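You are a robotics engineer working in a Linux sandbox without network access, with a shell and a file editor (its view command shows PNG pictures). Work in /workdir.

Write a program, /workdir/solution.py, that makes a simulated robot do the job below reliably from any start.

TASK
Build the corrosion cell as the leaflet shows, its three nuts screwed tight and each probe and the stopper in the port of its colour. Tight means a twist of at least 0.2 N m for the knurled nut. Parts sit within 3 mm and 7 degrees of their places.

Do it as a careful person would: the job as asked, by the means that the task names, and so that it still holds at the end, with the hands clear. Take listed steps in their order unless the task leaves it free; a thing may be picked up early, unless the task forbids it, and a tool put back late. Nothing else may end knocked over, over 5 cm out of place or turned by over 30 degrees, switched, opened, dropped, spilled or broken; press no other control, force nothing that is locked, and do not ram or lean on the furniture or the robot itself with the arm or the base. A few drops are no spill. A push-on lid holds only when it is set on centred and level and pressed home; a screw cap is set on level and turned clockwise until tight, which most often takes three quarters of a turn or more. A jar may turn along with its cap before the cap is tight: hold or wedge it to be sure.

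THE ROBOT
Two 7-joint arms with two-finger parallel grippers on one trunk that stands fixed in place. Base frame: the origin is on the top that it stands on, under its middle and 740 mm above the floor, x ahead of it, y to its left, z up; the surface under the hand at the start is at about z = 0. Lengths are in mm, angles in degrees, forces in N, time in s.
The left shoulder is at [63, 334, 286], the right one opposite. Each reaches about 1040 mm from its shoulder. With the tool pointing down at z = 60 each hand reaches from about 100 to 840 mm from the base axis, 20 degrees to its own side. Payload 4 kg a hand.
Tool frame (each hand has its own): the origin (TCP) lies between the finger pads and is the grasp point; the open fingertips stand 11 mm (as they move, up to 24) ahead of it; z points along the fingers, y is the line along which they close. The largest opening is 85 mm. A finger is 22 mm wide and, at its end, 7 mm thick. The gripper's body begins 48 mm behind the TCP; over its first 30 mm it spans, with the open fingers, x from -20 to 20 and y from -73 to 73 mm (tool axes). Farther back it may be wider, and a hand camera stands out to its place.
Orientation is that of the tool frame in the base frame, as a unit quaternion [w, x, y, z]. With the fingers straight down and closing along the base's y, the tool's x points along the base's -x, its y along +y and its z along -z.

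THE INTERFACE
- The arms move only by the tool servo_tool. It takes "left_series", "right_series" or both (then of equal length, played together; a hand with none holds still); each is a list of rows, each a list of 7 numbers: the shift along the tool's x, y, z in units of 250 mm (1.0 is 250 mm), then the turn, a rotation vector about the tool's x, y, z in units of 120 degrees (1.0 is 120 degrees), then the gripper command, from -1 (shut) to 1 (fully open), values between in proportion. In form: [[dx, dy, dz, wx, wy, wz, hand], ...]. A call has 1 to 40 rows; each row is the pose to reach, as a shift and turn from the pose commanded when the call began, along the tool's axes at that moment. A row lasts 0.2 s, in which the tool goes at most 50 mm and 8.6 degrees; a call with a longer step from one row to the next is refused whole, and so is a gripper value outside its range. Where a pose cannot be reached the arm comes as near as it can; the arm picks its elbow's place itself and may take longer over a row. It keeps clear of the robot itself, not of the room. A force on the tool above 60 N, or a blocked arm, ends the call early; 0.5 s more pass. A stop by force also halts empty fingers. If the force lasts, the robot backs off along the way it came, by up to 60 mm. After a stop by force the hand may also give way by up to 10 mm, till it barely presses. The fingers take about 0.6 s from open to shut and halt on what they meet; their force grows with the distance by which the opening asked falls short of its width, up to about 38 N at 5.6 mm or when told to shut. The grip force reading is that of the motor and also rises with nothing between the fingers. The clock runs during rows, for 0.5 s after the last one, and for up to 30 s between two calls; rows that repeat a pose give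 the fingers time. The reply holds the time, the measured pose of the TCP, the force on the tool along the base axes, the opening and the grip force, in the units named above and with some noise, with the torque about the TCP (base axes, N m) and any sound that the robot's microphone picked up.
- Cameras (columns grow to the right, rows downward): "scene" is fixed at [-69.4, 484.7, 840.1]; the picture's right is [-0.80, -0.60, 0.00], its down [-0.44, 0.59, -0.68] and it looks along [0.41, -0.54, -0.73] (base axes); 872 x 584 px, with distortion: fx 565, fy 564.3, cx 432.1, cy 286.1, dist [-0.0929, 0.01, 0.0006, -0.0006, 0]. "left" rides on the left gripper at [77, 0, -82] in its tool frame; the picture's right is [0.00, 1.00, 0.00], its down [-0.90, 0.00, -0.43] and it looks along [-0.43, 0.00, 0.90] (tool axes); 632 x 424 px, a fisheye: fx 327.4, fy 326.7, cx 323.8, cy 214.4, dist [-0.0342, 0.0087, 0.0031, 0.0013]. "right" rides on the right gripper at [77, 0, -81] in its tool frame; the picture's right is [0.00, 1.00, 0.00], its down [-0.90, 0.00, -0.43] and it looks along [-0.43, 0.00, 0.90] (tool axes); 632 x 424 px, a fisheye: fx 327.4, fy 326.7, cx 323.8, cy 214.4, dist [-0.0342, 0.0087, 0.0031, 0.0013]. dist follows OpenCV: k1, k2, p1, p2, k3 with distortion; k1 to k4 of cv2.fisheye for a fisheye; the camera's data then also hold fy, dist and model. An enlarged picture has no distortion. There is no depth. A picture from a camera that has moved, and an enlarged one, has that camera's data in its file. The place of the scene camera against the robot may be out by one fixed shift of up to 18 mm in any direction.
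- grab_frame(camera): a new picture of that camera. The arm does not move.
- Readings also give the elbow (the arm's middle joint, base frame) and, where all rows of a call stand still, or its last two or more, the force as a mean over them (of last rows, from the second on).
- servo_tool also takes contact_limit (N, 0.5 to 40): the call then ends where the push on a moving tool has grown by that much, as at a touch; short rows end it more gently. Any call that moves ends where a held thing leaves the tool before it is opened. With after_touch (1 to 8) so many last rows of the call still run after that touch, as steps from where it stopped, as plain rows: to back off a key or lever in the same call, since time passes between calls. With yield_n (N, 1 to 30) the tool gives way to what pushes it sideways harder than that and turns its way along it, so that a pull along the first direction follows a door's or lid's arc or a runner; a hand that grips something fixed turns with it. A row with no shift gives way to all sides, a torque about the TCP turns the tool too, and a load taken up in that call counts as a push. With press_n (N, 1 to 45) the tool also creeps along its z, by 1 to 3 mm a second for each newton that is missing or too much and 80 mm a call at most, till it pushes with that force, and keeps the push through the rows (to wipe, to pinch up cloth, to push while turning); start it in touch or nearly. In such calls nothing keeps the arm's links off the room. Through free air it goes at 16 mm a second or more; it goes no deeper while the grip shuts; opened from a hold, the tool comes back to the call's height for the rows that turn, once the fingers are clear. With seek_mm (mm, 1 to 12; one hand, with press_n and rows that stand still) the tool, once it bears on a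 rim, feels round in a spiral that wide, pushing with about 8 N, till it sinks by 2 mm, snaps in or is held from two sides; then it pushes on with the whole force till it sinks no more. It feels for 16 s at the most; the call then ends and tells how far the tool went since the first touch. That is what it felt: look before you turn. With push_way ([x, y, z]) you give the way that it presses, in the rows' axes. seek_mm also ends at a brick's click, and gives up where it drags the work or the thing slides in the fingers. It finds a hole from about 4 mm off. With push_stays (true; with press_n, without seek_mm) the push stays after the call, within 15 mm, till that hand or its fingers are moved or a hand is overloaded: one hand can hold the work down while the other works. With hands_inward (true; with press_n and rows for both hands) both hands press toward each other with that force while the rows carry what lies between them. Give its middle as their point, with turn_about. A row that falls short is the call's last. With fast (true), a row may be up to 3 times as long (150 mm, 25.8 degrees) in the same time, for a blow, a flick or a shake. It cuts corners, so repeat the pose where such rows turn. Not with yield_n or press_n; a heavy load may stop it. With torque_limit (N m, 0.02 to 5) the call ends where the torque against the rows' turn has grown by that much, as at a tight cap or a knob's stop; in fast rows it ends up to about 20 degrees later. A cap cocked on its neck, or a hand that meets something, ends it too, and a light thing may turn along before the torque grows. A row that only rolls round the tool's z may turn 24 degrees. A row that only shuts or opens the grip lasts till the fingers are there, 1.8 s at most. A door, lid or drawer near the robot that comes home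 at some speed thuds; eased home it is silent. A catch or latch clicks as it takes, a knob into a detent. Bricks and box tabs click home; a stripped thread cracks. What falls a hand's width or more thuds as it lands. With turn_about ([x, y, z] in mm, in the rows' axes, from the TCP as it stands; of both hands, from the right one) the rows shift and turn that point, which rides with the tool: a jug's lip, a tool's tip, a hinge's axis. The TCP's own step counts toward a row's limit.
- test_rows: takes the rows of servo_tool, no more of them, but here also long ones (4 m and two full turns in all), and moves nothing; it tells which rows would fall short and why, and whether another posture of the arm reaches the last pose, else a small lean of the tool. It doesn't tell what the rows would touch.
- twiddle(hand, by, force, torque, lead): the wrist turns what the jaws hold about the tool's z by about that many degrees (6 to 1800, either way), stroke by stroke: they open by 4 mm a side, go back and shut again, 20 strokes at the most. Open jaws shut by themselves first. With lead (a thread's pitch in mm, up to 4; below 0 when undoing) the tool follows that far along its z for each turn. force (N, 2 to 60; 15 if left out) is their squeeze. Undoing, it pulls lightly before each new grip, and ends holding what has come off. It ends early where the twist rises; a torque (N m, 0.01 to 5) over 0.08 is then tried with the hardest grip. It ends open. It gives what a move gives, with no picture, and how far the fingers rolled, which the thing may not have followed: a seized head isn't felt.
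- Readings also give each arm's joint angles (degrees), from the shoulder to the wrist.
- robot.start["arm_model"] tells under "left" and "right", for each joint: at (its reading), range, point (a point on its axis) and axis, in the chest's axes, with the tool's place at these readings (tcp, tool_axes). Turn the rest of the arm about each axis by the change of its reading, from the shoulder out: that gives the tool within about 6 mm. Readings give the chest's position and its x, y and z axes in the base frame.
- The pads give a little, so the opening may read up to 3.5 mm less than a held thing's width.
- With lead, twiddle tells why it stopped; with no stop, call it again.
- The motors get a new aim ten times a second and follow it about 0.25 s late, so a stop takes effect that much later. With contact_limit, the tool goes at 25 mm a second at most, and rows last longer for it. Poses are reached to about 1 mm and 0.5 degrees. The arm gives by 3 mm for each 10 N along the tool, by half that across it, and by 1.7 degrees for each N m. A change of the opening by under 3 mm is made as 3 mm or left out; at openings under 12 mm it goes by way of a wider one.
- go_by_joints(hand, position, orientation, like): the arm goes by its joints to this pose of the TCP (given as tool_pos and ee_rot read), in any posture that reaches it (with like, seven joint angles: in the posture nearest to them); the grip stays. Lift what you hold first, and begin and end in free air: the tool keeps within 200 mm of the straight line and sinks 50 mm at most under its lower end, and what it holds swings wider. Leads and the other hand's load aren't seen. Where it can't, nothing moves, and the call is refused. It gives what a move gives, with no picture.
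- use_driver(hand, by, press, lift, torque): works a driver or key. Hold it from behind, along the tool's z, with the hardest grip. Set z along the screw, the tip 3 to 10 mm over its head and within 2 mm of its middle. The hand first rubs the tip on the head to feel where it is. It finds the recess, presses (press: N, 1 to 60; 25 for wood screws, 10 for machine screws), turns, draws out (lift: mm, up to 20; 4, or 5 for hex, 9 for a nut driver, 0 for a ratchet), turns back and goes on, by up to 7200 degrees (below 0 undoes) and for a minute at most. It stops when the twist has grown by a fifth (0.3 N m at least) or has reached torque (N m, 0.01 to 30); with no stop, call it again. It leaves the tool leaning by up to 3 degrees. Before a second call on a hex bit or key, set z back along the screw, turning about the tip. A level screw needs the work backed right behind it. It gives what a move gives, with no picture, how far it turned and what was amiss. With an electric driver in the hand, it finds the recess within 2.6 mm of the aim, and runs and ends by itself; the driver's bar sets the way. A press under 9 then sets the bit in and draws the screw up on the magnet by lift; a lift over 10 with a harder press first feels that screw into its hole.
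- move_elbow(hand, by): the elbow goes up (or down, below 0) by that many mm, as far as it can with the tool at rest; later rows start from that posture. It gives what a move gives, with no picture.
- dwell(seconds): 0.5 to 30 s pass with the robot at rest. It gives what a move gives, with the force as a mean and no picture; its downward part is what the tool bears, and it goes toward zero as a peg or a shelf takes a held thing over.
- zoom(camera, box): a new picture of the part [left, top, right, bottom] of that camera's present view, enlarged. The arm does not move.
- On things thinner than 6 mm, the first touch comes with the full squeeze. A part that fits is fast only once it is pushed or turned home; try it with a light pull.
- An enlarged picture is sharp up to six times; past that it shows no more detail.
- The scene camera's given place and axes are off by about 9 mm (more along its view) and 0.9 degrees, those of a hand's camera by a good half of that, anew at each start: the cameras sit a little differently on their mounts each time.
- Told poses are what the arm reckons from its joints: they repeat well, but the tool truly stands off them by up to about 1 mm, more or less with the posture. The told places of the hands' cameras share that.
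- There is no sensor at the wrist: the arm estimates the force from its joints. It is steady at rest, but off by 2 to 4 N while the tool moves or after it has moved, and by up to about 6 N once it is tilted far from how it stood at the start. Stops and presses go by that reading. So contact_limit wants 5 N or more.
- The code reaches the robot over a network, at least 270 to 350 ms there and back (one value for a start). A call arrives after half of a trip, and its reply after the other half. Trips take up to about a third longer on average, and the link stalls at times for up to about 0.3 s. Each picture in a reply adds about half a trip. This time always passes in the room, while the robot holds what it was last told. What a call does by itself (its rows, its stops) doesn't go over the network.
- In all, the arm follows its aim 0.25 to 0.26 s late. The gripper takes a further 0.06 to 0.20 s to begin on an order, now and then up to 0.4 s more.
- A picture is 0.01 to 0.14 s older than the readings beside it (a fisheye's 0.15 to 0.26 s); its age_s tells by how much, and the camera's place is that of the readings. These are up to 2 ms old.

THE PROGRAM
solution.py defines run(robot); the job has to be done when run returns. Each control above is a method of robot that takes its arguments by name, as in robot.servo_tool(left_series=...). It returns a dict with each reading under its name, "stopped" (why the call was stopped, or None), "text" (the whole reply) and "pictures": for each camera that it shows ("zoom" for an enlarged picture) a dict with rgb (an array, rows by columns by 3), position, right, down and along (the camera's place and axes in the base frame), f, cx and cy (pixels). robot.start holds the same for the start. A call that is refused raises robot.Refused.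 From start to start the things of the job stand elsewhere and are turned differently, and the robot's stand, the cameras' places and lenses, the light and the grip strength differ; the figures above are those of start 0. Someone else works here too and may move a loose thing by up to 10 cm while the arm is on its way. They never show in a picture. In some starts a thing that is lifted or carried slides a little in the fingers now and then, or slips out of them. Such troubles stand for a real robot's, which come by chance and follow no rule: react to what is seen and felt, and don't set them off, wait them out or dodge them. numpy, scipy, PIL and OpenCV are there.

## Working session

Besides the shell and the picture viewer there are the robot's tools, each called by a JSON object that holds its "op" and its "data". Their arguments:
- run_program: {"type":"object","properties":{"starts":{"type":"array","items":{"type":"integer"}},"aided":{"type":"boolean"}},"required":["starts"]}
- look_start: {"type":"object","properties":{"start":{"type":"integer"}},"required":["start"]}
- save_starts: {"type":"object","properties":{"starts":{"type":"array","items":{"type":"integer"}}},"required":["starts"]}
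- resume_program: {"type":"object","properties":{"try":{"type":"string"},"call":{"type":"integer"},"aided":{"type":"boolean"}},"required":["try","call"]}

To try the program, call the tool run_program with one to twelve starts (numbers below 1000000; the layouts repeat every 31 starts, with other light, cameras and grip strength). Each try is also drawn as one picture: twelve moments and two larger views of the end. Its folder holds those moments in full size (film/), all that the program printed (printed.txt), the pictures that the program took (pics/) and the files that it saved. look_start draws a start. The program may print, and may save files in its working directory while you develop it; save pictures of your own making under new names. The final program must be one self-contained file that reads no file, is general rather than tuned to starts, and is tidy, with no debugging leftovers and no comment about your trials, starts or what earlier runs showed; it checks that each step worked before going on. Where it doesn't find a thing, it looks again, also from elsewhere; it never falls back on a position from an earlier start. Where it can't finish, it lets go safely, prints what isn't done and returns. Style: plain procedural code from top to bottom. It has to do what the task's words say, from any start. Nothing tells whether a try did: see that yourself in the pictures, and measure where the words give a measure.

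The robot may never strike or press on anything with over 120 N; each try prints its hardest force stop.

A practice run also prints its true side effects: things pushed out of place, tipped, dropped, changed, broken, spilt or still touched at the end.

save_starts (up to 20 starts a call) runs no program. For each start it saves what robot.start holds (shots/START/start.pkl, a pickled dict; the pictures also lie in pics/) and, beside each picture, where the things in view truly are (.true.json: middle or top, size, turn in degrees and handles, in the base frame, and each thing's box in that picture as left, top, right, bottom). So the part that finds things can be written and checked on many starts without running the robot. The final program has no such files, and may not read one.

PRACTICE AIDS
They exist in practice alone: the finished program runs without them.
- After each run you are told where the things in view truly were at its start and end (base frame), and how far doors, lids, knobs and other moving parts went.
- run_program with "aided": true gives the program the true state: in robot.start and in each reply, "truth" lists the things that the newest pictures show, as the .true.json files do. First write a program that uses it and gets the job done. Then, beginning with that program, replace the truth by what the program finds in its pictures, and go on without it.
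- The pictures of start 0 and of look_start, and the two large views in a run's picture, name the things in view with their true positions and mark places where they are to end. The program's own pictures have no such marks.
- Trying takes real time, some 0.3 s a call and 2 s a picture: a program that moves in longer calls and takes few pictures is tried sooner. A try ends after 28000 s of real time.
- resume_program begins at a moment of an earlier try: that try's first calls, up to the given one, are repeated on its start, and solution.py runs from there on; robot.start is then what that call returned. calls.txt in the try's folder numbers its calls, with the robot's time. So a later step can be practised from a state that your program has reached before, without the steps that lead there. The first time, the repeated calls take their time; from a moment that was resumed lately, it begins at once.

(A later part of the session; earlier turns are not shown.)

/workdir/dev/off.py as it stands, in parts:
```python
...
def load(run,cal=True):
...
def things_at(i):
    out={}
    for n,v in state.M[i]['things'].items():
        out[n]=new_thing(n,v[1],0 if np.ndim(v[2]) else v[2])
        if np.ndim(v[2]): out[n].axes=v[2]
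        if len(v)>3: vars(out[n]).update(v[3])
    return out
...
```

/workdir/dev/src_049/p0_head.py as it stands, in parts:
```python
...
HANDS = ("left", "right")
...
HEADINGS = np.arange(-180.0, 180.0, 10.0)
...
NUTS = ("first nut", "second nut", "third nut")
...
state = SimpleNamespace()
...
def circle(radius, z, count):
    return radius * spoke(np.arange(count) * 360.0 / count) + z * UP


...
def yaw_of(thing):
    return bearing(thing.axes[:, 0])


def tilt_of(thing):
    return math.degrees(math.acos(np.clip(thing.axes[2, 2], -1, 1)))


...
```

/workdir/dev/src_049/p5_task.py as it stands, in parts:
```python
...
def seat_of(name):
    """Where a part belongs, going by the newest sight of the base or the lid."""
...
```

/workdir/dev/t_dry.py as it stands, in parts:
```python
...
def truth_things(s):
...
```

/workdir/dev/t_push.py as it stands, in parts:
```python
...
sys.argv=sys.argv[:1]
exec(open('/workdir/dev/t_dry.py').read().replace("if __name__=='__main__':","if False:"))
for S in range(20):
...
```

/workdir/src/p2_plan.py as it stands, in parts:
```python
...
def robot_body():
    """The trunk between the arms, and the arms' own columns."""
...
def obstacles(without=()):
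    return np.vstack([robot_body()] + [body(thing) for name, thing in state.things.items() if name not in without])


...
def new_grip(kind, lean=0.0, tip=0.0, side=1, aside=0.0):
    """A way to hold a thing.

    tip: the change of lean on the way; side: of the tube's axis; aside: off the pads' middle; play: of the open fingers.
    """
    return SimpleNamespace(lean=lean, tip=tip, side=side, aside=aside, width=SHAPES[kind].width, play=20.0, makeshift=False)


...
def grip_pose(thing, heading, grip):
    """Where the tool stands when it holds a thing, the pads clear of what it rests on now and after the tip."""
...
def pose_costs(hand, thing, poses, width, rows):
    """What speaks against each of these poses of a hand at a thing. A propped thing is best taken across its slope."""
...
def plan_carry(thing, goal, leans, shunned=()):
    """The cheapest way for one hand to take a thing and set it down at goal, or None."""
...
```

```bash
cd /workdir; cat dev/off.py; cat dev/nogrip.py; cat dev/t_ng.py; cat dev/t_search2.py; cat dev/bench.py
```

```text
import sys,time,pickle,os,re
sys.path.insert(0,'/workdir/dev')
for f in ('p0_head.py','p1_motion.py','p2_plan.py','p3_camera.py','p4_find.py'):
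    if os.path.exists('/workdir/src/'+f): exec(compile(open('/workdir/src/'+f).read(),f,'exec'))
from truth import *
from show import tile
np.set_printoptions(precision=2,suppress=True,linewidth=200)
RUNS=['011_start%d'%s for s in (1,2,3,6,7,10,11,12,14,18)]
def note(*a): pass
def load(run,cal=True):
    state.M=pickle.load(open(f'/workdir/runs/{run}/meta.pkl','rb')); state.run=run
    state.mounts={h:np.zeros(6) for h in HANDS}; state.calibrated=dict.fromkeys(HANDS,False); state.things={}; state.cell=['base']; state.table_tone={}
    f=f'/workdir/runs/{run}/mounts.pkl'
    if cal and os.path.exists(f): state.mounts=pickle.load(open(f,'rb')); state.calibrated=dict.fromkeys(HANDS,True)
    elif cal and np.any(state.M[-1]['mount']):
        for m in state.M: state.mounts[m['hand']]=m['mount']
        state.calibrated=dict.fromkeys(HANDS,True)
    return state.M
def view(i):
    m=state.M[i]; pic=dict(m['picture']); pic['rgb']=cv2.imread(f'/workdir/runs/{state.run}/v{i:03d}.png')[...,::-1].copy()
    v=make_view(m['hand'],pic,m['p'],m['width'])
    if v.hand not in state.table_tone: tones(v)
    return v
def things_at(i):
    out={}
    for n,v in state.M[i]['things'].items():
        out[n]=new_thing(n,v[1],0 if np.ndim(v[2]) else v[2])
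        if np.ndim(v[2]): out[n].axes=v[2]
        if len(v)>3: vars(out[n]).update(v[3])
    return out
def tags(pat): return [i for i,m in enumerate(state.M) if re.search(pat,' '.join(map(str,m['tag'])))]
def draw(v,thing,size=None):
    e=seen_edges(thing,v)[0]; al=outline(thing,thing.axes.T@(v.eye-thing.at)); uv=project(v,on(thing,e[:,:3])); a=project(v,on(thing,al[:,:3]))
    c=(a.min(0)+a.max(0))/2; half=(a.max(0)-a.min(0)).max()/2*1.15+6; size=size or 300; k=size/2/half
    A=np.array([[k,0,size/2-k*c[0]],[0,k,size/2-k*c[1]]]); im=cv2.warpAffine(v.picture['rgb'][...,::-1].copy(),A,(size,size),flags=cv2.INTER_CUBIC)
    for q in uv@A[:,:2].T+A[:,2]: cv2.circle(im,tuple(np.rint(q*16).astype(int)),12,(255,0,255),-1,cv2.LINE_AA,4)
    return im
# states in which no grip was found
from bench import *
exec(compile(open('/workdir/src/p5_task.py').read(),'p5','exec'))
def cases():
    out=[]
    for d in sorted(glob.glob('/workdir/runs/0[1245][0-9]_start*')):
        run=d.split('/')[-1]
        if run<'018' or not os.path.exists(d+'/meta.pkl'): continue
        found={}; iv=0
        for l in open(d+'/log.txt'):
            if l.startswith('   view'): iv=int(l.split()[1])
            m=re.match(r'## \S+ \S+ found (.*?) (\[.*?\]) (\[.*?\])',l)
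            if m: found[m[1]]=(np.array(eval(m[2])),np.array(eval(m[3])),iv)
            m=re.match(r'## \S+ \S+ failed (.*?) no grip',l)
            if m and m[1] in found: out.append((run,m[1],*found[m[1]]))
    return out
def setup(c):
    run,name,at,axis,iv=c; load(run); state.things=things_at(iv); axis=axis/np.linalg.norm(axis)
    t=new_thing(name,at); t.axes=turn(spoke(bearing(axis)+90),math.degrees(math.acos(axis[2])))@turn(UP,bearing(axis)); state.things[name]=t
    first=next(i for i,m in enumerate(state.M) if m['tag'][0] in('take','study'))
    state.table=ConvexHull(np.vstack([r[r[:,2]<25] for r in [robot_body(),*map(body,things_at(first).values())]])[:,:2]).equations
    state.studs={name:90.0}; state.cell=['base']+[n for n,x in state.things.items() if n not in('base',name) and apart(x.at,state.things['base'].at)<75]
    return t
def sketch(t,size=330,extra=()):
    im=np.full((size,size,3),255,np.uint8); c=middle_of(t); k=1.0
    P=lambda q:(int(size/2+k*(c[1]-q[1])),int(size/2+k*(c[0]-q[0])))
    for r in obstacles([t.name]):
        if r[2]<270: cv2.circle(im,P(r),max(1,int(r[3]*k)),(int(255-min(r[2],120)*2),100,int(min(r[2],120)*2)),1)
    s=SHAPES[t.kind]
    for q in on(t,np.vstack([drum(s.radius,0,s.height,24),grid([0],[0],np.arange(-rod_of(t.name),0,3))])): cv2.circle(im,P(q),1,(0,0,0),-1)
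    for a,b in extra: cv2.arrowedLine(im,P(a),P(b),(0,160,0),2)
    return im
if __name__=='__main__':
    C=cases(); ims=[]
    for k,c in enumerate(C):
        t=setup(c); t0=time.time(); p=plan_move(c[1],seat_of(c[1]),())
        print(k,c[0],c[1],middle_of(t).round(),round(tilt_of(t)),'plan' if p else None,'%.0fs'%(time.time()-t0),flush=True)
        im=sketch(t); cv2.putText(im,f'{k} {c[1][-9:]} {"OK" if p else ""}',(3,14),0,0.5,(0,0,0)); ims.append(im)
    while len(ims)%6: ims.append(ims[0]*0)
    cv2.imwrite('/workdir/pics/m.png',np.vstack([np.hstack(ims[i:i+6]) for i in range(0,len(ims),6)]))
from nogrip import *
C=cases()
for k in map(int,sys.argv[1:]):
    c=C[k]; t=setup(c); t0=time.time(); p=plan_move(c[1],seat_of(c[1]),())
    print(k,c[0],c[1],middle_of(t).round(),round(tilt_of(t)),p and {a:(round(b,1) if isinstance(b,float) else b) for a,b in vars(p).items() if a!='goal'},p and (p.goal.at,p.goal.seat,lie_of(p.goal)),'%.0fs'%(time.time()-t0),flush=True)
# rough stage of the search on logged episodes, then the final fit with all the episode's first views
from bench import *
E=episodes(); part=int(sys.argv[1]); runs,pat=sys.argv[2:4]
E=[ep for ep in E if ep['true'] is not None and re.search(runs,ep['run']) and re.search(pat,ep['name'])]
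for k,ep in enumerate(E):
    if k%2!=part: continue
    lost=enter(ep); n=len(ep['kinds'])-len(ep['kinds'].lstrip('O')); views=[view(i) for i in ep['ids'][:n]]; t0=time.time()
    if 'holder' not in state.things or not views: continue
    options=[]
    for score,g in [(0.6,[lost])]+likely_spots(ep['name'],views):
        if len(options)<9 and is_new(g,[o[2] for o in options]):
            f=fit_fallen(g,views); options.append((score*f.support**2*math.sqrt(f.count)*(0.2+is_genuine(f,views)),f,g))
    options.sort(key=lambda o:-o[0])
    print(ep['run'][:3]+ep['run'][9:],ep['name'][:12],'%.0fs'%(time.time()-t0),ep['true']['centre'],ep['true']['tilt'],' '.join(('*' if is_right(f,ep) else '')+'%.1f/%.2f/t%.0f%s'%(s,f.support,tilt_of(f),'' if is_genuine(f,views) else 'x') for s,f,g in options[:4]),flush=True)
# episodes of find_again from the logs: run, name, view ids, truth
import sys,glob,re,pickle; sys.path.insert(0,'/workdir/dev')
from off import *
def centre_of(t):
    if t.kind=='probe': return on(t,((26 if t.name=='port stopper' else 34)-rod_of(t.name))/2*UP)
    if t.kind=='lid': return on(t,[0,8.8,15])
    return middle_of(t)
def key_of(name): return name.replace('first ','').replace('second ','').replace('third ','')
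def matches(t,name): return t['name'].endswith(key_of(name)) and (name in PROBES or t['name']!='gas tube')
def collect():
    out=[]
    for d in sorted(glob.glob('/workdir/runs/0[1245][0-9]_start*')):
        run=d.split('/')[-1]
        if run<'014' or not os.path.exists(d+'/meta.pkl'): continue
        M=load(run); ep=None; eps=[]
        for l in open(d+'/log.txt'):
            m=re.match(r'## \S+ \S+ (\S+) ?(.*)',l)
            if m and m[1]=='find_again': ep=dict(run=run,name=m[2].strip(),ids=[]); eps.append(ep)
            elif m and m[1] in('found','failed','plan','end','take'): ep=None
            elif ep is not None and l.startswith('   view'): ep['ids'].append(int(l.split()[1]))
        for ep in eps:
            name,ids=ep['name'],ep['ids']
            if not ids or name=='base': continue
            known=[centre_of(t) for n,t in things_at(ids[0]).items() if n!=name and key_of(n)==key_of(name)]
            c=[t for i in ids[::-1] for t in M[i]['truth'] or [] if matches(t,name) and all(np.linalg.norm(np.array(t['centre'])-k)>9 for k in known)]
            ep['true']=c[0] if c else None
            ep['kinds']=''.join('S' if M[i]['tag'][0]=='survey' else 'O' if M[i]['tag'][0]=='cal' and M[i]['tag'][2]==330 else 'c' for i in ids)
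            if len(out)<1 or sum(o['run']==run and o['name']==name for o in out)<4: out.append(ep)
    pickle.dump(out,open('/workdir/dev/episodes.pkl','wb')); return out
def episodes(): return pickle.load(open('/workdir/dev/episodes.pkl','rb'))
def enter(ep):
    M=load(ep['run']); state.things=things_at(ep['ids'][0]); state.things.pop(ep['name'],None)
    state.cell=['base']+[n for n in ('disc','cap','tube','lid') if n in state.things and apart(state.things[n].at,state.things['base'].at)<5] if 'base' in state.things else ['base']
    state.table=ConvexHull(np.vstack([r[r[:,2]<25] for r in [robot_body(),*map(body,state.things.values())]])[:,:2]).equations
    for i in range(ep['ids'][0],-1,-1):
        if ep['name'] in M[i]['things']: return things_at(i)[ep['name']]
def is_right(fit,ep): return ep['true'] is not None and np.linalg.norm(centre_of(fit)-ep['true']['centre'])<(14 if fit.kind in('probe','tube','lid') else 8)
if __name__=='__main__':
    E=collect(); import collections
    print(len(E),collections.Counter((key_of(e['name']),e['true'] is not None) for e in E))
    print([(k,e['run'][:3]+e['run'][9:],e['name'][:9],e['kinds'][:12]) for k,e in enumerate(E) if e['true'] is None])
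```

```bash
cd /workdir; sed -n 1089,1121p runs/049_start295/log.txt | cut -c1-420; echo; sed -n 545,580p runs/049_start297/log.txt | cut -c1-250; sed -n 1,209p src/p0_head.py
```

```text
## 1880 1524 gripped lid
   780 servo r [287.3, 23.6, 264.0] F [-0.4, 2.0, -4.7] Tz -0.01 w 28.1 33.1 j [54, 18, -3, 93, 1, 69, 2]  
## 1882 1526 lifted lid
   truth 169 [([297.0, 25.0, 240.0], -84.0, 18, [192.0, 288.0])]
   view 169
## 1884 1528 fit lid [291.43, 29.52, 224.15] [0.79, 0.18, -0.21] -84.46 17.56 0.85
## 1884 1528 carry lid 5.27 263.74 0 0.00 0.00
   783 servo r [235.8, 212.2, 263.9] F [-1.0, 2.2, -6.1] Tz 0.21 w 28.1 32.7 j [71, 56, -4, 26, 2, 115, -3]  
   784 servo r [247.8, 247.3, 211.7] F [-0.9, 2.1, -5.3] Tz 0.14 w 28.1 33.1 j [71, 68, -3, 11, 2, 118, -2]  ['right hand out of reach, approached as far as the arm can: row 3 (row 3: joint 6 at its end (1 is at the shoulder); short by 10.0 mm and 0.0 degrees)']
## 1889 1532 lifted lid
   truth 170 [([255.0, 244.0, 187.0], -76.0, 1, [170.0, 204.0])]
   view 170
## 1890 1534 fit lid [246.24, 242.51, 171.75] [-0.08, -0.08, -0.04] -75.91 0.52 0.87
## 1890 1534 carry lid 4.23 211.70 0 0.00 0.00
   787 servo r [301.6, 45.5, 210.9] F [0.0, 2.1, -5.4] Tz 0.19 w 28.1 33.3 j [57, 36, -1, 76, 1, 85, 2]  
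   788 servo r [300.2, 45.9, 200.8] F [1.2, 3.5, -5.5] Tz 0.18 w 28.1 32.7 j [57, 36, -1, 77, 1, 83, 2]  
## 1895 1537 over lid
   truth 171 [([306.0, 41.0, 176.0], -86.0, 1, [160.0, 192.0])]
   view 171
## 1896 1539 fit lid [297.94, 41.34, 160.93] [-0.01, 0.02, -0.04] -85.74 0.34 0.87
   791 servo r [293.7, 33.5, 163.4] F [-0.9, 1.3, -3.5] Tz 0.12 w 28.1 33.5 j [56, 37, -1, 84, 1, 76, 2] {'contact_limit': 12} 
## 1900 1542 enter lid (0, 0)
   truth 172 [([300.0, 29.0, 138.0], -86.0, 1, [122.0, 155.0])]
   view 172
## 1901 1544 fit lid [291.34, 28.92, 123.13] [0.0, -0.02, -0.0] -85.74 0.33 0.87
   794 servo r [293.5, 33.9, 160.9] F [-0.8, 0.1, -3.0] Tz 0.04 w 28.1 33.0 j [57, 37, -1, 84, 1, 76, 2] {'contact_limit': 8} ["stopped in row 5 (right hand): the force on the tool changed by as much as was asked; the commanded pose now lies on the row's line, as far along as the tool got"]
## 1903 1546 touch lid [0.5, 0.39, 7.57]
   795 servo r [293.5, 33.9, 161.0] F [-0.8, -0.3, -0.1] Tz 0.04 w 41.1 0.0 j [57, 37, -1, 84, 1, 76, 2]  
   796 servo r [310.0, 61.2, 265.9] F [-1.6, 2.4, -0.5] Tz 0.12 w 41.1 0.0 j [57, 36, -2, 66, 1, 95, 2]  
## 1907 1548 after lid
   truth 173 [([300.0, 29.0, 136.0], -86.0, 0, [121.0, 152.0])]
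   view 173
## 1908 1550 fit lid [288.49, 24.79, 114.25] [-2.76, -4.64, 0.89] -85.69 0.00 0.42

   369 servo r [202.3, 106.3, 208.8] F [-0.2, -0.7, -3.7] Tz -0.04 w 27.9 26.9 j [70, 26, -2, 92, 1, 62, -53]  
   370 go_by r [202.4, 106.8, 208.8] F [0.1, 0.4, -3.8] Tz 0.04 w 27.9 26.8 j [72, 26, 1, 92, 0, 62, 44]  
   371 servo r [338.2, -136.9, 208.7] F [-0.4, -0.2, -5.5] Tz 0.08 w 27.9 26.9 j [46, 11, 14, 114, -3, 55, 47]  
   372 servo r [337.9, -136.3, 208.4] F [-0.5, -0.5, -5.6] Tz 0.11 w 27.9 26.4 j [46, 11, 14, 114, -3, 55, 47]  
   373 servo r [299.4, -108.3, 233.3] F [0.2, -0.7, -4.4] Tz 0.03 w 27.9 26.9 j [52, 7, 10, 113, -2, 59, 37] {'contact_limit': 10} 
   374 servo r [298.9, -108.0, 233.8] F [-0.7, -2.3, -0.4] Tz 0.12 w 85.1 0.0 j [52, 7, 10, 114, -2, 59, 37]  
## 805 770 dropped lid cell
## 805 770 after lid
## 805 770 find_again lid
   376 servo r [298.6, -107.7, 330.0] F [-0.8, -0.7, 1.2] Tz 0.03 w 85.1 0.1 j [52, 2, 9, 100, 0, 78, 36]  
   377 servo r [298.7, -107.7, 329.8] F [-0.5, -0.6, 1.3] Tz 0.03 w 85.1 0.0 j [52, 2, 9, 100, 0, 78, 36]  
   378 go_by r [254.5, -148.4, 329.8] F [0.3, 0.1, 0.8] Tz 0.04 w 85.1 0.0 j [44, -6, 1, 108, 0, 78, 1]  
## 811 773 cal right 330 0
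   view 84
   381 go_by r [393.8, -100.2, 330.2] F [-0.4, -0.3, 0.2] Tz 0.17 w 85.1 0.0 j [36, 13, 1, 87, 0, 80, 79]  
## 817 776 cal right 330 70
   view 85
   384 go_by r [313.5, -14.1, 329.8] F [0.5, -0.5, 1.0] Tz 0.08 w 85.1 0.1 j [52, 13, 0, 87, 0, 80, -78]  
## 828 782 cal right 330 -70
   view 86
## 829 795 candidate lid [298.98, -107.62, 195.6] best [309.1, -110.18, 210.6] 0.24 0.11 1036
## 829 797 candidate lid [150.0, 27.0, 0.0] best [160.42, 21.26, 35.83] 1.45 0.40 784
   387 servo r [313.5, -14.1, 329.8] F [0.5, -0.4, 0.9] Tz 0.09 w 85.1 0.0 j [52, 13, 0, 87, 0, 80, -78]  
   388 go_by r [165.6, 40.5, 330.2] F [0.8, 0.2, 0.2] Tz 0.14 w 85.1 0.1 j [71, 11, -3, 90, 1, 79, -1]  
   389 servo r [165.5, 40.9, 219.1] F [0.4, -0.5, 0.4] Tz 0.06 w 85.1 0.1 j [70, 16, -4, 105, 2, 59, -2]  
## 850 806 cal right 219.23 0
   view 87
   392 go_by r [140.0, 20.1, 219.0] F [0.3, -0.5, 0.3] Tz 0.13 w 85.1 0.0 j [75, 13, -3, 110, 1, 58, 106]  
## 858 811 cal right 219.23 110
   view 88
   395 go_by r [176.1, 9.8, 219.1] F [0.8, -0.8, 0.1] Tz 0.04 w 85.1 0.0 j [72, 13, 1, 110, 0, 58, -106]  
## 871 818 cal right 219.23 -110
   view 89
## 873 823 candidate lid [150.0, 27.0, 0.0] best [158.94, 22.64, 35.34] 0.54 0.33 1055
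   398 servo l [328.1, 555.5, 419.9] F [0.9, -0.5, 0.2] Tz 0.0 w 85.1 0.1 j [-36, 5, 5, 81, 0, 94, 1]  
   399 servo r [175.9, 8.9, 330.4] F [0.0, -1.1, -0.6] Tz -0.01 w 85.1 0.0 j [71, 7, 0, 95, 0, 78, -106]  
"""Builds the corrosion cell: disc, cap, tube, lid, three nuts, then the probes and the stopper.

Lengths are in mm and angles in degrees, in the base frame unless noted. A hand's heading is the
bearing of its camera side; its lean tips the wrist toward that side. A thing's place is the middle
of its foot (for a probe, of the foot of its handle).
"""
import itertools
import math
from types import SimpleNamespace

import cv2
import numpy as np
from scipy import ndimage
from scipy.optimize import least_squares
from scipy.spatial import ConvexHull
from scipy.spatial.transform import Rotation

# The robot.
HANDS = ("left", "right")
SIDE = {"left": 1, "right": -1}
SHOULDER = {"left": np.array([60.0, 330.0, 286.0]), "right": np.array([60.0, -330.0, 286.0])}
UPPER_ARM, FOREARM, FOREARM_RADIUS, WRIST_TO_TCP = 420.8, 314.3, 45.0, 309.4
CAMERA_PLACE = np.array([77.0, 0.0, -81.7])
CAMERA_AXES = Rotation.from_matrix([[0, -0.9026, -0.4305], [1, 0, 0], [0, -0.4305, 0.9026]]).as_matrix()
UP = np.array([0.0, 0.0, 1.0])
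TRAVEL_HEIGHT, HOVER = 330.0, 120.0
NUDGES = ((0, 0), (0, 0), (1.5, 0), (-1.5, 0), (0, 1.5), (0, -1.5), (3, 0), (-3, 0))
HEADINGS = np.arange(-180.0, 180.0, 10.0)
LEANS, TIPPING_LEANS = (0, 8, -8, 15, -15, 25, -25, 35, -35, 45, -45, -55), range(-75, 50, 5)
SKEWS = {"disc": (90,), "tube": (90,), "probe": (0, 20, -20, 40, -40), "cap": (90, 30, -30, 60, -60), "nut": (90, 30, -30, 60, -60)}
SWEEPS = ((340, 0), (260, 60), (480, -60))
MAP_STEP = 3.0
MAP_X, MAP_Y = np.arange(-150.0, 750.0, MAP_STEP), np.arange(-675.0, 720.0, MAP_STEP)

# The kit. width: between the pads; gap: from the foot up to the fingertips; wall: from the axis to the grip;
# slant: the most that the fingers may stand off the axis; lies: the tilts at which it rests and can be told apart.
SHAPES = {
    "disc": SimpleNamespace(radius=19.65, height=14.0, width=40.0, gap=5.0, wall=0.0, slant=100, lies=(0, 90)),
    "cap": SimpleNamespace(radius=25.8, height=12.0, width=51.5, gap=3.0, wall=0.0, slant=180, lies=(0, 90, 180)),
    "tube": SimpleNamespace(radius=55.2, height=80.0, width=5.0, gap=56.0, wall=52.6, slant=37, lies=(0, 90)),
    "lid": SimpleNamespace(radius=83.4, height=30.0, width=27.3, gap=14.0, wall=0.0, slant=55, lies=(0,)),
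    "nut": SimpleNamespace(radius=12.9, height=16.0, width=26.5, gap=3.0, wall=0.0, slant=180, lies=(0, 90, 180)),
    "probe": SimpleNamespace(radius=8.15, height=26.0, width=16.8, gap=5.0, wall=0.0, slant=100, lies=(0, 90)),
}
SEAT_HEIGHT = {"disc": 14.0, "cap": 19.0, "tube": 14.0, "lid": 94.0, "nut": 110.0}
ENTRY = {"disc": 4.0, "cap": 9.0, "tube": 12.0, "lid": 27.0, "nut": 11.0}
PITCH, THREAD, TIGHT = 1.0, 6.0, 0.2
RIM_PRESS, FIRM_GRIP = 45.0, 35.0  # In N.
PLATE_HALF, PLATE_TOP, RING_RADIUS, RING_TOP = 85.0, 14.0, 24.7, 17.3
STUD_RADIUS, STUD_BEARINGS, STUD_TOP = 68.5, (90.0, 200.0, 340.0), 121.0
LID_THICKNESS, LID_FLAT, BOSS_RADIUS, PORT_RADIUS = 10.0, 65.8, 13.5, 35.9
PAINT_RADIUS, PAINT_RISE, STUD_HOLE, TUBE_BORE = 12.3, 1.7, 3.4, 50.1
HUB_RADIUS, HUB_HEIGHT, ROD_RADIUS = 6.5, 5.0, 3.3
BORES = {"cap": 11.9, "nut": 3.0}
RECESSES = {"cap": ((21.1, 0.0), (11.9, 10.0)), "nut": ((3.4, 0.0),)}  # The rings seen from below: radius and height.
HOLDER_HALF, HOLDER_TOP = (82.0, 50.3), 100.0
LEAFLET_HALF, LEAFLET_DEPTH, LEAFLET_TOP = 210.0, 145.0, 264.0
FIXTURES = ("leaflet", "base", "holder")
NUTS = ("first nut", "second nut", "third nut")
# In the leaflet's order: colour, length of rod under the handle, bearing of the port on the lid (None: the boss).
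PROBES = {
    "reference electrode": ("blue", 86.0, None),
    "first graphite electrode": ("red", 62.0, 18.0),
    "second graphite electrode": ("red", 62.0, 162.0),
    "port stopper": ("black", 16.0, 306.0),
    "temperature probe": ("yellow", 54.0, 234.0),
    "gas tube": ("green", 70.0, 90.0),
}

# Colours against the table's: middle and spread of log brightness, log red over green and log blue over green.
COLOURS = {
    "plate": ((-0.66, 0.03, 0.01), (0.22, 0.04, 0.04)),
    "grey": ((-0.33, 0.01, 0.03), (0.1, 0.03, 0.03)),
    "white": ((0.45, 0.02, -0.02), (0.15, 0.06, 0.06)),
    "cream": ((0.03, 0.04, -0.06), (0.25, 0.025, 0.02)),
    "teal": ((-0.2, -0.11, 0.02), (0.25, 0.04, 0.035)),
    "dark teal": ((-0.55, -0.07, 0.02), (0.25, 0.03, 0.035)),
    "brass": ((0.0, 0.2, -0.62), (0.7, 0.15, 0.2)),
    "orange": ((-0.16, 0.66, -0.87), (0.5, 0.14, 0.25)),
    "red": ((-0.6, 1.1, -0.15), (0.6, 0.35, 0.2)),
    "green": ((-0.8, -0.73, -0.64), (0.6, 0.28, 0.2)),
    "yellow": ((-0.2, 0.24, -1.3), (0.6, 0.12, 0.35)),
    "blue": ((-0.5, -0.38, 0.54), (0.6, 0.22, 0.18)),
    "black": ((-1.25, 0.04, 0.0), (0.35, 0.08, 0.08)),
    "red ring": ((-0.15, 0.55, -0.04), (0.35, 0.2, 0.1)),
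    "green ring": ((-0.15, -0.33, -0.3), (0.35, 0.13, 0.13)),
    "yellow ring": ((0.15, 0.17, -0.55), (0.3, 0.12, 0.2)),
}
PAINTS = {"disc": "edge", "cap": "orange", "tube": "teal", "lid": "white", "nut": "brass"}
# The share of a thing's edges that a picture must bear out.
LEAST_SUPPORT = {"base": 0.55, "holder": 0.4, "leaflet": 0.3, "lid": 0.45, "tube": 0.2, "disc": 0.42, "cap": 0.5, "nut": 0.47, "probe": 0.4}
UPENDED_BONUS = {"cap": -0.05, "nut": 0.12}  # A nut on its head still shows most of an upright one's edges.

state = SimpleNamespace()


class Unfinished(Exception):
    """The job cannot go on."""


# ---------------------------------------------------------------- geometry

def turn(axis, degrees):
    return cv2.Rodrigues(np.asarray(axis, float) * math.radians(degrees))[0]


def rotvec(R):
    return Rotation.from_matrix(R).as_rotvec(degrees=True)


def wrap(degrees):
    return (degrees + 180.0) % 360.0 - 180.0


def bearing(v):
    return math.degrees(math.atan2(v[1], v[0]))


def spoke(degrees):
    """Level unit vectors at these bearings."""
    a = np.radians(degrees)
    return np.stack([np.cos(a), np.sin(a), np.zeros_like(a)], -1)


def apart(a, b):
    """Distance as seen from above."""
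    return math.hypot(a[0] - b[0], a[1] - b[1])


def level_with(p, z):
    return np.array([p[0], p[1], z], float)


def circle(radius, z, count):
    return radius * spoke(np.arange(count) * 360.0 / count) + z * UP


def drum(radius, low, high, count):
    return np.vstack([circle(radius, low, count), circle(radius, high, count)])


def lid_rim(z, count):
    return np.maximum(circle(SHAPES["lid"].radius, z, count), [-math.inf, -LID_FLAT, -math.inf])


def grid(xs, ys, zs):
    return np.stack(np.meshgrid(xs, ys, zs, indexing="ij"), -1).reshape(-1, 3).astype(float)


def new_thing(name, at, yaw=0.0):
    kind = "nut" if name in NUTS else "probe" if name in PROBES else name
    return SimpleNamespace(name=name, kind=kind, at=np.array(at, float), axes=turn(UP, yaw), in_port=False)


def copy_of(thing):
    return SimpleNamespace(**vars(thing))


def yaw_of(thing):
    return bearing(thing.axes[:, 0])


def tilt_of(thing):
    return math.degrees(math.acos(np.clip(thing.axes[2, 2], -1, 1)))


def lie_of(thing):
    """0 for a thing that stands about upright, 180 for one on its head, else 90."""
    return 0 if tilt_of(thing) < 30 else 180 if tilt_of(thing) > 150 else 90


def righting(axis):
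    """The small turn that sets an axis straight up, level or straight down, whichever is nearest."""
    nearest = max((UP, -UP, spoke(bearing(axis))), key=lambda way: way @ axis)
    return turn(np.cross(axis, nearest), math.degrees(1))


def on(thing, points):
    """Points given in a thing's own frame, in the base frame."""
    return thing.at + np.asarray(points, float) @ thing.axes.T


def middle_of(thing):
    return on(thing, SHAPES[thing.kind].height / 2 * UP)


def rod_of(name):
    return PROBES[name][1] if name in PROBES else 0.0


def underside(thing, up=UP):
    """How far down a round thing reaches, but for its rod."""
    shape, cosine = SHAPES[thing.kind], np.clip(thing.axes[:, 2] @ up, -1, 1)
    return thing.at @ up + min(0.0, shape.height * cosine) - shape.radius * math.sqrt(1 - cosine ** 2)


def laid(name, place, tilt, toward=0.0, yaw=None):
    """A thing that rests on a place, with its top tilted toward a bearing."""
    thing = new_thing(name, place, toward if yaw is None else yaw)
    if tilt:
        thing.axes = turn(spoke(toward + 90), tilt) @ thing.axes
        thing.at = thing.at + place - level_with(middle_of(thing), underside(thing))
    return thing


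def upended(thing):
    other = copy_of(thing)
    other.at, other.axes = on(thing, SHAPES[thing.kind].height * UP), thing.axes @ turn([0, 1, 0], 180)
    return other
```

```bash
cd /workdir; export OMP_NUM_THREADS=1; cat > /tmp/t290.py <<'E'
import sys; sys.path.insert(0,'/workdir/dev')
from nogrip import *
M=load('049_start290'); state.things=things_at(126); state.cell=['base','disc','cap','tube']; state.studs={}
first=next(i for i,m in enumerate(state.M) if m['tag'][0] in('take','study'))
state.table=ConvexHull(np.vstack([r[r[:,2]<25] for r in [robot_body(),*map(body,things_at(first).values())]])[:,:2]).equations
for n,t in state.things.items(): print(n,t.at,round(yaw_of(t)),tilt_of(t))
t=state.things['lid']; s=seat_of('lid'); print(s.at,yaw_of(s))
print(plan_carry(t,s,(0,)))
g=new_grip('lid'); rows=obstacles(['lid'])
for hand in HANDS:
  print(pose_costs(hand,t,[grip_pose(t,h,g) for h in HEADINGS],47,rows))
  print(pose_costs(hand,s,[grip_pose(s,h,g) for h in HEADINGS],40,rows))
E
python3 /tmp/t290.py; sed -n 739,739p runs/049_start290/log.txt
```

```text
leaflet [500.86 -26.76   0.  ] -86 0.0
base [234.15 211.8   -0.43] -66 0.0
holder [274.96 -16.04   0.  ] 68 0.0
first nut [ 204.67 -170.56    0.  ] 0 0.0
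second nut [ 369.64 -157.5     0.  ] 0 0.0
third nut [  98.88 -127.59    0.  ] 0 0.0
disc [233.81 209.4   13.71] -30 0.0
reference electrode [299.9  -26.79 100.  ] 0 0.0
first graphite electrode [232.41 -54.27 100.  ] 0 0.0
second graphite electrode [318.53  20.14 100.  ] 0 0.0
port stopper [268.16  41.47 100.  ] 0 0.0
temperature probe [280.35 -71.62 100.  ] 0 0.0
gas tube [251.31  -7.28 100.  ] 0 0.0
cap [234.3  211.35  18.96] -140 0.0
tube [233.86 211.62  13.71] -91 3.52019892386405e-06
lid [450.02 399.74   0.  ] -79 1.2074182697257333e-06
[234.15 211.8   93.57] -66.19190858590137
None
[  inf   inf   inf 48.9  28.04  7.23  6.2   5.51  4.87  4.29  3.76  3.28  2.87  2.5   2.2   1.95  1.75  1.61  1.53  1.5   1.53  1.61  1.75  1.94  2.19  2.5   2.86  3.27  3.74  4.27  4.85  5.49  6.18
  6.93 27.46 48.32]
[inf inf inf inf inf inf inf inf inf inf inf inf inf inf inf inf inf inf inf inf inf inf inf inf inf inf inf inf inf inf inf inf inf inf inf inf]
[inf inf inf inf inf inf inf inf inf inf inf inf inf inf inf inf inf inf inf inf inf inf inf inf inf inf inf inf inf inf inf inf inf inf inf inf]
[ 5.08  5.72  6.48  7.21 23.55 44.42   inf   inf   inf 53.59 32.72 11.82  6.71  6.09  5.4   4.7   4.28  3.81  3.29  2.93  2.7   2.42  2.13  2.    1.98  1.91  1.82  2.01  2.14  2.24  2.5   2.87  3.31
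  3.69  4.13  4.59]
## 1179 955 plan lid {lean=0 tip=0.00 side=1 aside=0.00 width=27.30 play=20.00 makeshift=False hand=left take=-10.00 leave=-0.30 goal={name=lid kind=lid at=[235.47, 210.67, 93.33] axes=[[0.4, 0.91, 0.0], [-0.91, 0.4, 0.0], [0.0, 0.0, 1.0]] in_port=False entry=27.00 seat=True} cost=13.22}
```

```bash
cd /workdir; cat dev/t_dry.py; cat dev/truth.py; cat src/p1_motion.py
```

```text
# dry run of the task logic with a kinematic stand-in for the robot and perfect sight
import sys,time,pickle,os,re,json,glob
for f in ('p0_head.py','p1_motion.py','p2_plan.py','p3_camera.py','p4_find.py','p5_task.py'): exec(compile(open('/workdir/src/'+f).read(),f,'exec'))
_src=open('/workdir/dev/p4_aided_old.py').read(); exec(_src[:_src.index('def is_table')].replace("new_thing('nut',c)","new_thing(NUTS[0],c)").replace("new_thing('probe',c+rod*UP)","new_thing([n for n in PROBES if n.endswith(k)][0],c+rod*UP)"))
def truth_things(s):
    seen=[]
    for f in glob.glob(f'/workdir/shots/{s}/**/*.true.json',recursive=True):
        t=json.load(open(f)); seen+=_things_from(t['things'] if isinstance(t,dict) else t)
    out={}
    for k,t in seen:
        if any(apart(t.at,o.at)<5 and o.kind==t.kind for o in out.values()): continue
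        names=[n for n in (NUTS if k=='nut' else [n for n in PROBES if n.endswith(k)] if t.kind=='probe' else [k]) if n not in out]
        if names: t.name=names[0]; out[names[0]]=t
    return out
class Fake:
    class Refused(Exception): pass
    def __init__(s):
        s.pose={h:around(h,0,350,400) for h in HANDS}; s.w=dict.fromkeys(HANDS,85.); s.t=0; s.start=s.reply(); s.n=0
    def reply(s):
        r={'clock':s.t,'stopped':None,'text':''}
        for h in HANDS:
            x,y,z,w=Rotation.from_matrix(s.pose[h][1]).as_quat(); r.update({h+'_tool_pos':list(s.pose[h][0]),h+'_ee_rot':[w,x,y,z],h+'_width':s.w[h],h+'_grasp_force':20,h+'_torque':[0,0,0.3*(len(state.studs)==3 and thread_left(list(state.studs)[-1])<0.2) if hasattr(state,'studs') else 0]})
        return r
    def servo_tool(s,left_series=None,right_series=None,contact_limit=None,torque_limit=None,**k):
        h='left' if left_series else 'right'; rows=np.array(left_series or right_series); p,R=s.pose[h]; assert len(rows)<=40
        d=np.diff(np.vstack([np.zeros(7),rows]),axis=0); assert np.linalg.norm(d[:,:3],axis=1).max()*250<=50,d
        for r in d: assert np.linalg.norm(r[3:6])*120<=(8.6 if np.abs(r[[0,1,3,4]]).max()>1e-9 else 24),r
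        r=rows[-1]; s.pose[h]=(p+R@r[:3]*250-(R[:,2]*3 if contact_limit in(8,) else 0),R@turn(r[3:6],120)); s.w[h]=(r[6]+1)*42.5 if r[6]>-1 else (PLAN[0].width if PLAN[0] and PLAN[0].makeshift else SHAPES[state.things[CUR[0]].kind].width); s.t+=0.2*len(rows)+1; s.n+=1
        for r in rows:
            q=(p+R@r[:3]*250,R@turn(r[3:6],120)); dist=np.linalg.norm(q[0]-WRIST_TO_TCP*q[1][:,2]-SHOULDER[h]); j=posture(h,*q)
            if j[5]<-15: j[4],j[6]=180-abs(j[4]),180-abs(j[6])
            if not 255<dist<725 or abs(j[5])>115 or abs(j[6])>170 or abs(j[4])>165: W.add((sys._getframe(4).f_code.co_name if sys._getframe(3).f_code.co_name=='move' else sys._getframe(3).f_code.co_name,int(round(dist,-1)),*[int(round(v,-1)) for v in j[4:]]))
        return {**s.reply(),'stopped':'torque' if torque_limit else None}
    def go_by_joints(s,hand,position,orientation,like):
        w,x,y,z=orientation; s.pose[hand]=(np.array(position),Rotation.from_quat([x,y,z,w]).as_matrix()); s.t+=4; s.n+=1; return s.reply()
    def test_rows(s,**k): return {'text':''}
PLAN=[None]; CUR=['disc']; W=set()
def note(*a):
    if len(a)>1 and isinstance(a[1],str) and a[1] in state.things: CUR[0]=a[1]
    if a[0]=='plan' and (a[2].lean or a[2].cost>35): L.append('<%s %s %d %d %.0f>'%(a[1][:7],a[2].hand[0],a[2].lean,a[2].take,a[2].cost))
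    if a[0]=='carry' and a[2]-a[3]/50>4: L.append('%s c%.1f z%.0f b%.0f%s'%(a[1][:7],a[2]-a[3]/50,*a[3:5],' late'*int(a[5]!=a[6])))
def look(h): return None
def sight(*a,**k): return True
sight_held=sight_height=stands_in_port=sight
def find_again(name,hand):
    t=state.things[name]; t.at,t.axes=PLAN[0].goal.at.copy(),PLAN[0].goal.axes
def survey():
    state.things=truth_things(S); assert len(state.things)==16,sorted(state.things)
    feet=[rows[rows[:,2]<25] for rows in [robot_body(),*map(body,state.things.values())]]; state.table=ConvexHull(np.vstack(feet)[:,:2]).equations
if __name__=='__main__':
  for S in map(int,sys.argv[1:]):
    L=[]; W=set(); t0=time.time(); r=Fake()
    try: run(r)
    except AssertionError as e: print('ASSERT',str(e)[:300])
    print(S,'%.0fs cpu, %.0fs %d calls'%(time.time()-t0,r.t,r.n),'|'.join(L),W or '',flush=True)
import json,glob,numpy as np
def load_truth(s):
    T={}
    for f in glob.glob(f'/workdir/shots/{s}/pics/*.true.json'):
        for t in json.load(open(f))['things']: T[(t['name'],tuple(t['centre']))]=t
    return list(T.values())
def things_from(truth,new_thing,spoke):
    out={}; n=0; g=0
    for t in truth:
        c=np.array([*t['centre'][:2],t['foot_top_z'][0]],float); y=t['yaw']; k=t['name']
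        if k=='cell base': out['base']=new_thing('base',c,y)
        elif k=='leaflet': out['leaflet']=new_thing('leaflet',c-96.5*spoke(y+90.),y)
        elif k=='electrode holder': out['holder']=new_thing('holder',c,y)
        elif k=='cell lid': out['lid']=new_thing('lid',c-8.5*spoke(y+90.),y)
        elif k=='knurled nut': out[("first nut", "second nut", "third nut")[n]]=new_thing('nut',c); n+=1
        elif k in('polished sample disc','masking cap','cell tube'): kk=k.split()[-1]; out[kk]=new_thing(kk,c)
        else:
            if k=='graphite electrode': k=('first ','second ')[g]+k; g+=1
            out[k]=new_thing('probe',[*c[:2],100])
    return out
# ---------------------------------------------------------------- moving the arms

def tool_axes(heading, lean=0.0):
    return turn(UP, heading) @ np.diag([1.0, -1.0, -1.0]) @ turn([0, 1, 0], -lean)


def heading_of(R):
    return bearing(R[:, 1]) + 90.0


def fingertip(width):
    """How far the fingertips stand ahead of the TCP at this opening."""
    return math.sqrt(57.5 ** 2 - (width / 2 - 5.5) ** 2) - 33.0


def wrist_of(hand, p, R):
    """From the shoulder to the wrist, with the tool in that pose."""
    return p - WRIST_TO_TCP * R[:, 2] - SHOULDER[hand]


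def twist_of(hand, p, R):
    """The hand's heading against the way in which its arm points."""
    return wrap(heading_of(R) - bearing(wrist_of(hand, p, R)))


def posture(hand, p, R):
    """Joint angles that put the tool there with the elbow up."""
    wrist = wrist_of(hand, p, R)
    d, azimuth = np.linalg.norm(wrist), bearing(wrist)
    a, b = UPPER_ARM, FOREARM
    elbow = math.degrees(math.acos(np.clip((d * d - a * a - b * b) / (2 * a * b), -1, 1)))
    pitch = math.degrees(math.acos(wrist[2] / d) - math.acos(np.clip((a * a + d * d - b * b) / (2 * a * d), -1, 1)))
    M = (turn(UP, azimuth) @ turn([0, 1, 0], pitch + elbow)).T @ R @ turn(UP, 180)
    roll = (bearing(M[:, 2]) + 90) % 180 - 90
    M = turn(UP, -roll) @ M
    bend, spin = math.degrees(math.atan2(M[0, 2], M[2, 2])), math.degrees(math.atan2(M[1, 0], M[1, 1]))
    s = SIDE[hand]
    return np.array([-s * azimuth, pitch, 0.0, elbow, s * roll, bend, s * spin])


def ask(method, **arguments):
    reply = getattr(state.robot, method)(**arguments)
    if "clock" in reply:
        state.now = reply
    return reply


def tool_pose(hand):
    w, x, y, z = state.now[hand + "_ee_rot"]
    return np.array(state.now[hand + "_tool_pos"], float), Rotation.from_quat([x, y, z, w]).as_matrix()


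def track(hand, p, R, sure):
    """Keeps up the estimate of the pose last commanded, from which the next rows count."""
    measured_p, measured_R = tool_pose(hand)
    shift, twist = measured_p - p, rotvec(measured_R @ R.T)
    if not sure or np.linalg.norm(shift) > 1.5 or np.linalg.norm(twist) > 0.8:
        state.aim[hand], state.trust[hand] = (measured_p, measured_R), 1
        return
    n = state.trust[hand] = min(state.trust[hand] + 1, 4)
    state.aim[hand] = (p + shift / n, turn(twist, 1 / n) @ R)


def rows_to(hand, poses):
    p0, R0 = state.aim[hand]
    return np.array([[*(R0.T @ (p - p0) / 250), *(rotvec(R0.T @ R) / 120), state.grip[hand]] for p, R in poses]).tolist()


def play(hand, poses, **options):
    """Goes through the poses, in calls short enough to turn by less than half a turn."""
    for first in range(0, len(poses), 24):
        chunk = poses[first:first + 24]
        reply = ask("servo_tool", **{hand + "_series": rows_to(hand, chunk)}, **options)
        track(hand, *chunk[-1], sure=not reply["stopped"] and "press_n" not in options)
        if reply["stopped"]:
            break
    return reply


def steps(first, last, step):
    """Poses along the straight line from one pose to another."""
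    (p0, R0), (p, R) = first, last
    twist = rotvec(R @ R0.T)
    n = max(1, math.ceil(np.linalg.norm(p - p0) / step), math.ceil(np.linalg.norm(twist) / 7))
    return [(p0 + (p - p0) * k / n, turn(twist, k / n) @ R0) for k in range(1, n + 1)]


def move(hand, p, R=None, step=30.0, **options):
    poses = steps(state.aim[hand], (p, state.aim[hand][1] if R is None else R), step)
    return play(hand, poses + poses[-1:], **options)


def set_opening(hand, width):
    state.grip[hand] = float(np.clip(width / 42.5 - 1, -1, 1))
    return play(hand, [state.aim[hand]] * 2)


def opening(hand):
    return float(state.now[hand + "_width"])


def around(hand, outward, radius, z, twist=0.0, lean=0.0):
    """A pose in polar terms about the hand's shoulder; outward is the angle away from the other arm."""
    azimuth = outward * SIDE[hand]
    return SHOULDER[hand] * [1, 1, 0] + radius * spoke(azimuth) + z * UP, tool_axes(azimuth + twist, lean)


def swing(hand, p, R):
    """Goes by the joints, which also puts the elbow up again. Both ends must be high in free air."""
    x, y, z, w = Rotation.from_matrix(R).as_quat().tolist()
    try:
        reply = ask("go_by_joints", hand=hand, position=p.tolist(), orientation=[w, x, y, z], like=posture(hand, p, R).tolist())
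    except state.robot.Refused:
        return False
    state.trust[hand] = 4
    track(hand, p, R, sure=not reply["stopped"])
    return np.linalg.norm(tool_pose(hand)[0] - p) < 10


def cross(hand, p, R):
    """Swings to a pose; where that is refused, by way of a pose ahead of the shoulder."""
    detours = [around(hand, outward, 380, 400) for outward in (-10, -35, 15)]
    return swing(hand, p, R) or any(swing(hand, *detour) and swing(hand, p, R) for detour in detours)


def within_reach(hand, p, R):
    """The pose, moved toward or away from the shoulder as far as the arm's length calls for."""
    wrist = wrist_of(hand, p, R)
    radius, (least, most) = math.hypot(wrist[0], wrist[1]), np.sqrt(np.maximum(np.array([260.0, 715.0]) ** 2 - wrist[2] ** 2, 0.0))
    return p + (np.clip(radius, least, most) - radius) * spoke(bearing(wrist)), R


def overhead(hand, p, R):
    """The upright pose at travelling height over a lower one."""
    if p[2] > TRAVEL_HEIGHT - 5:
        return p, R
    return within_reach(hand, level_with(p, TRAVEL_HEIGHT), tool_axes(heading_of(R)))


def rise(hand):
    if state.aim[hand][0][2] < TRAVEL_HEIGHT - 5:
        move(hand, *overhead(hand, *state.aim[hand]), step=40)


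def park(hand):
    if not state.parked[hand]:
        rise(hand)
        state.parked[hand] = cross(hand, *around(hand, 40, 350, 420))


def travel(hand, p, R):
    """Takes an empty hand up, over everything on the table and down to the pose. The other arm stands aside."""
    park(HANDS[1 - HANDS.index(hand)])
    rise(hand)
    state.parked[hand] = False
    top = overhead(hand, p, R)
    if not cross(hand, *top):
        return False
    if p[2] < top[0][2]:
        move(hand, p, R, step=40)
    return np.linalg.norm(tool_pose(hand)[0] - p) < 10


def reaches(hand, p, R):
    """Asks the robot whether a straight line from here ends at that pose."""
    reply = ask("test_rows", **{hand + "_series": rows_to(hand, [(p, R)])})
    return "fall short" not in reply["text"]
```

```bash
cd /workdir; export OMP_NUM_THREADS=1; cat > /tmp/lay.py <<'E'
import sys; sys.argv=sys.argv[:1]
exec(open('/workdir/dev/t_dry.py').read().split("if __name__")[0])
np.set_printoptions(precision=0,suppress=True,linewidth=200)
ims=[]
for S in range(20):
    T=truth_things(S)
    print(S,' '.join('%s %d,%d/%d'%(n[:4],*T[n].at[:2],yaw_of(T[n])) for n in('leaflet','base','holder','lid')),' '.join('%s %d,%d'%(n[:4],*T[n].at[:2]) for n in('tube','cap','disc',*NUTS)))
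    im=np.full((260,380,3),255,np.uint8); state.things=T
    for r in obstacles():
        if r[2]<270: cv2.circle(im,(int(190-r[1]/3),int(230-r[0]/3)),max(1,int(r[3]/3)),(int(255-min(r[2],120)*2),100,int(min(r[2],120)*2)),1)
    cv2.putText(im,str(S),(3,14),0,0.5,(0,0,0)); ims.append(im)
cv2.imwrite('/workdir/pics/m.png',np.vstack([np.hstack(ims[i:i+4]) for i in range(0,20,4)]))
E
python3 /tmp/lay.py
```

```text
0 leaf 512,-210/-89 base 326,-121/25 hold 393,-359/-78 lid 357,102/-6 tube 312,328 cap 154,-48 disc 212,123 firs 115,-154 seco 254,-298 thir 145,-401
1 leaf 507,85/-90 base 324,163/-23 hold 315,-92/-59 lid 447,482/-54 tube 224,366 cap 108,520 disc 254,546 firs 168,222 seco 466,66 thir 115,2
2 leaf 507,-65/-90 base 203,45/-90 hold 294,-174/-118 lid 493,280/114 tube 171,219 cap 291,333 disc 201,376 firs 367,14 seco 453,-151 thir 166,-73
3 leaf 504,-324/-90 base 295,-236/-72 hold 286,-458/-80 lid 529,56/-54 tube 152,-1 cap 358,117 disc 261,158 firs 98,-463 seco 440,-338 thir 93,-220
4 leaf 486,-249/-92 base 310,-98/94 hold 262,-342/-75 lid 436,96/-4 tube 154,168 cap 292,317 disc 139,-64 firs 414,-345 seco 98,-197 thir 154,-356
5 leaf 498,-79/-87 base 296,93/-89 hold 321,-107/-87 lid 513,348/108 tube 43,150 cap 242,495 disc 362,513 firs 219,-221 seco 442,38 thir 194,-58
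6 leaf 507,-15/-90 base 249,68/154 hold 307,-169/-109 lid 498,375/108 tube 291,423 cap 56,430 disc 451,182 firs 467,-127 seco 422,64 thir 181,-164
7 leaf 492,-38/-84 base 341,172/155 hold 303,-119/-76 lid 528,444/52 tube 59,137 cap 291,446 disc 126,410 firs 438,-37 seco 174,-9 thir 129,-129
8 leaf 470,-130/-93 base 298,-13/-85 hold 363,-212/-94 lid 507,290/99 tube 209,208 cap 366,256 disc 199,343 firs 154,-18 seco 426,-77 thir 314,-373
9 leaf 467,-107/-88 base 283,-1/177 hold 358,-267/-94 lid 532,249/91 tube 331,264 cap 131,138 disc 233,148 firs 405,146 seco 426,-98 thir 249,-317
10 leaf 507,-115/-90 base 279,-41/176 hold 242,-280/-71 lid 420,210/-90 tube 228,165 cap 282,282 disc 42,202 firs 126,-87 seco 442,-72 thir 453,-212
11 leaf 499,-26/-86 base 235,211/-66 hold 275,-14/-112 lid 478,389/-76 tube 137,534 cap 320,381 disc 276,564 firs 371,-158 seco 205,-171 thir 99,-127
12 leaf 497,-72/-88 base 306,-40/-88 hold 279,-277/-86 lid 500,243/3 tube 300,150 cap 326,364 disc 112,190 firs 80,-11 seco 175,-49 thir 386,-259
13 leaf 505,-98/-90 base 376,10/75 hold 386,-205/-101 lid 473,305/118 tube 248,343 cap 200,117 disc 264,240 firs 226,27 seco 89,-218 thir 370,-380
14 leaf 515,-220/-91 base 277,-112/7 hold 337,-397/-90 lid 364,125/-104 tube 124,74 cap 199,203 disc 119,202 firs 446,-398 seco 214,-360 thir 141,-214
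15 leaf 484,-91/-92 base 212,30/14 hold 220,-237/-66 lid 513,275/97 tube 202,233 cap 130,427 disc 328,368 firs 355,15 seco 433,-77 thir 341,-271
16 leaf 507,-77/-88 base 299,10/-88 hold 345,-189/-93 lid 447,280/-126 tube 232,262 cap 205,435 disc 109,104 firs 387,-347 seco 251,-328 thir 459,-14
17 leaf 491,-85/-84 base 308,95/-99 hold 319,-147/-72 lid 505,340/10 tube 225,312 cap 354,458 disc 227,461 firs 125,42 seco 342,-342 thir 157,-88
18 leaf 515,-105/-47 base 338,-136/137 hold 480,-310/-54 lid 202,106/79 tube 61,-143 cap -55,-71 disc 115,-37 firs 426,-451 seco 242,-264 thir 517,-203
19 leaf 496,-144/-92 base 208,-33/24 hold 416,-191/-93 lid 552,204/87 tube 205,163 cap 281,355 disc 380,171 firs 375,106 seco 430,10 thir 327,-416
```

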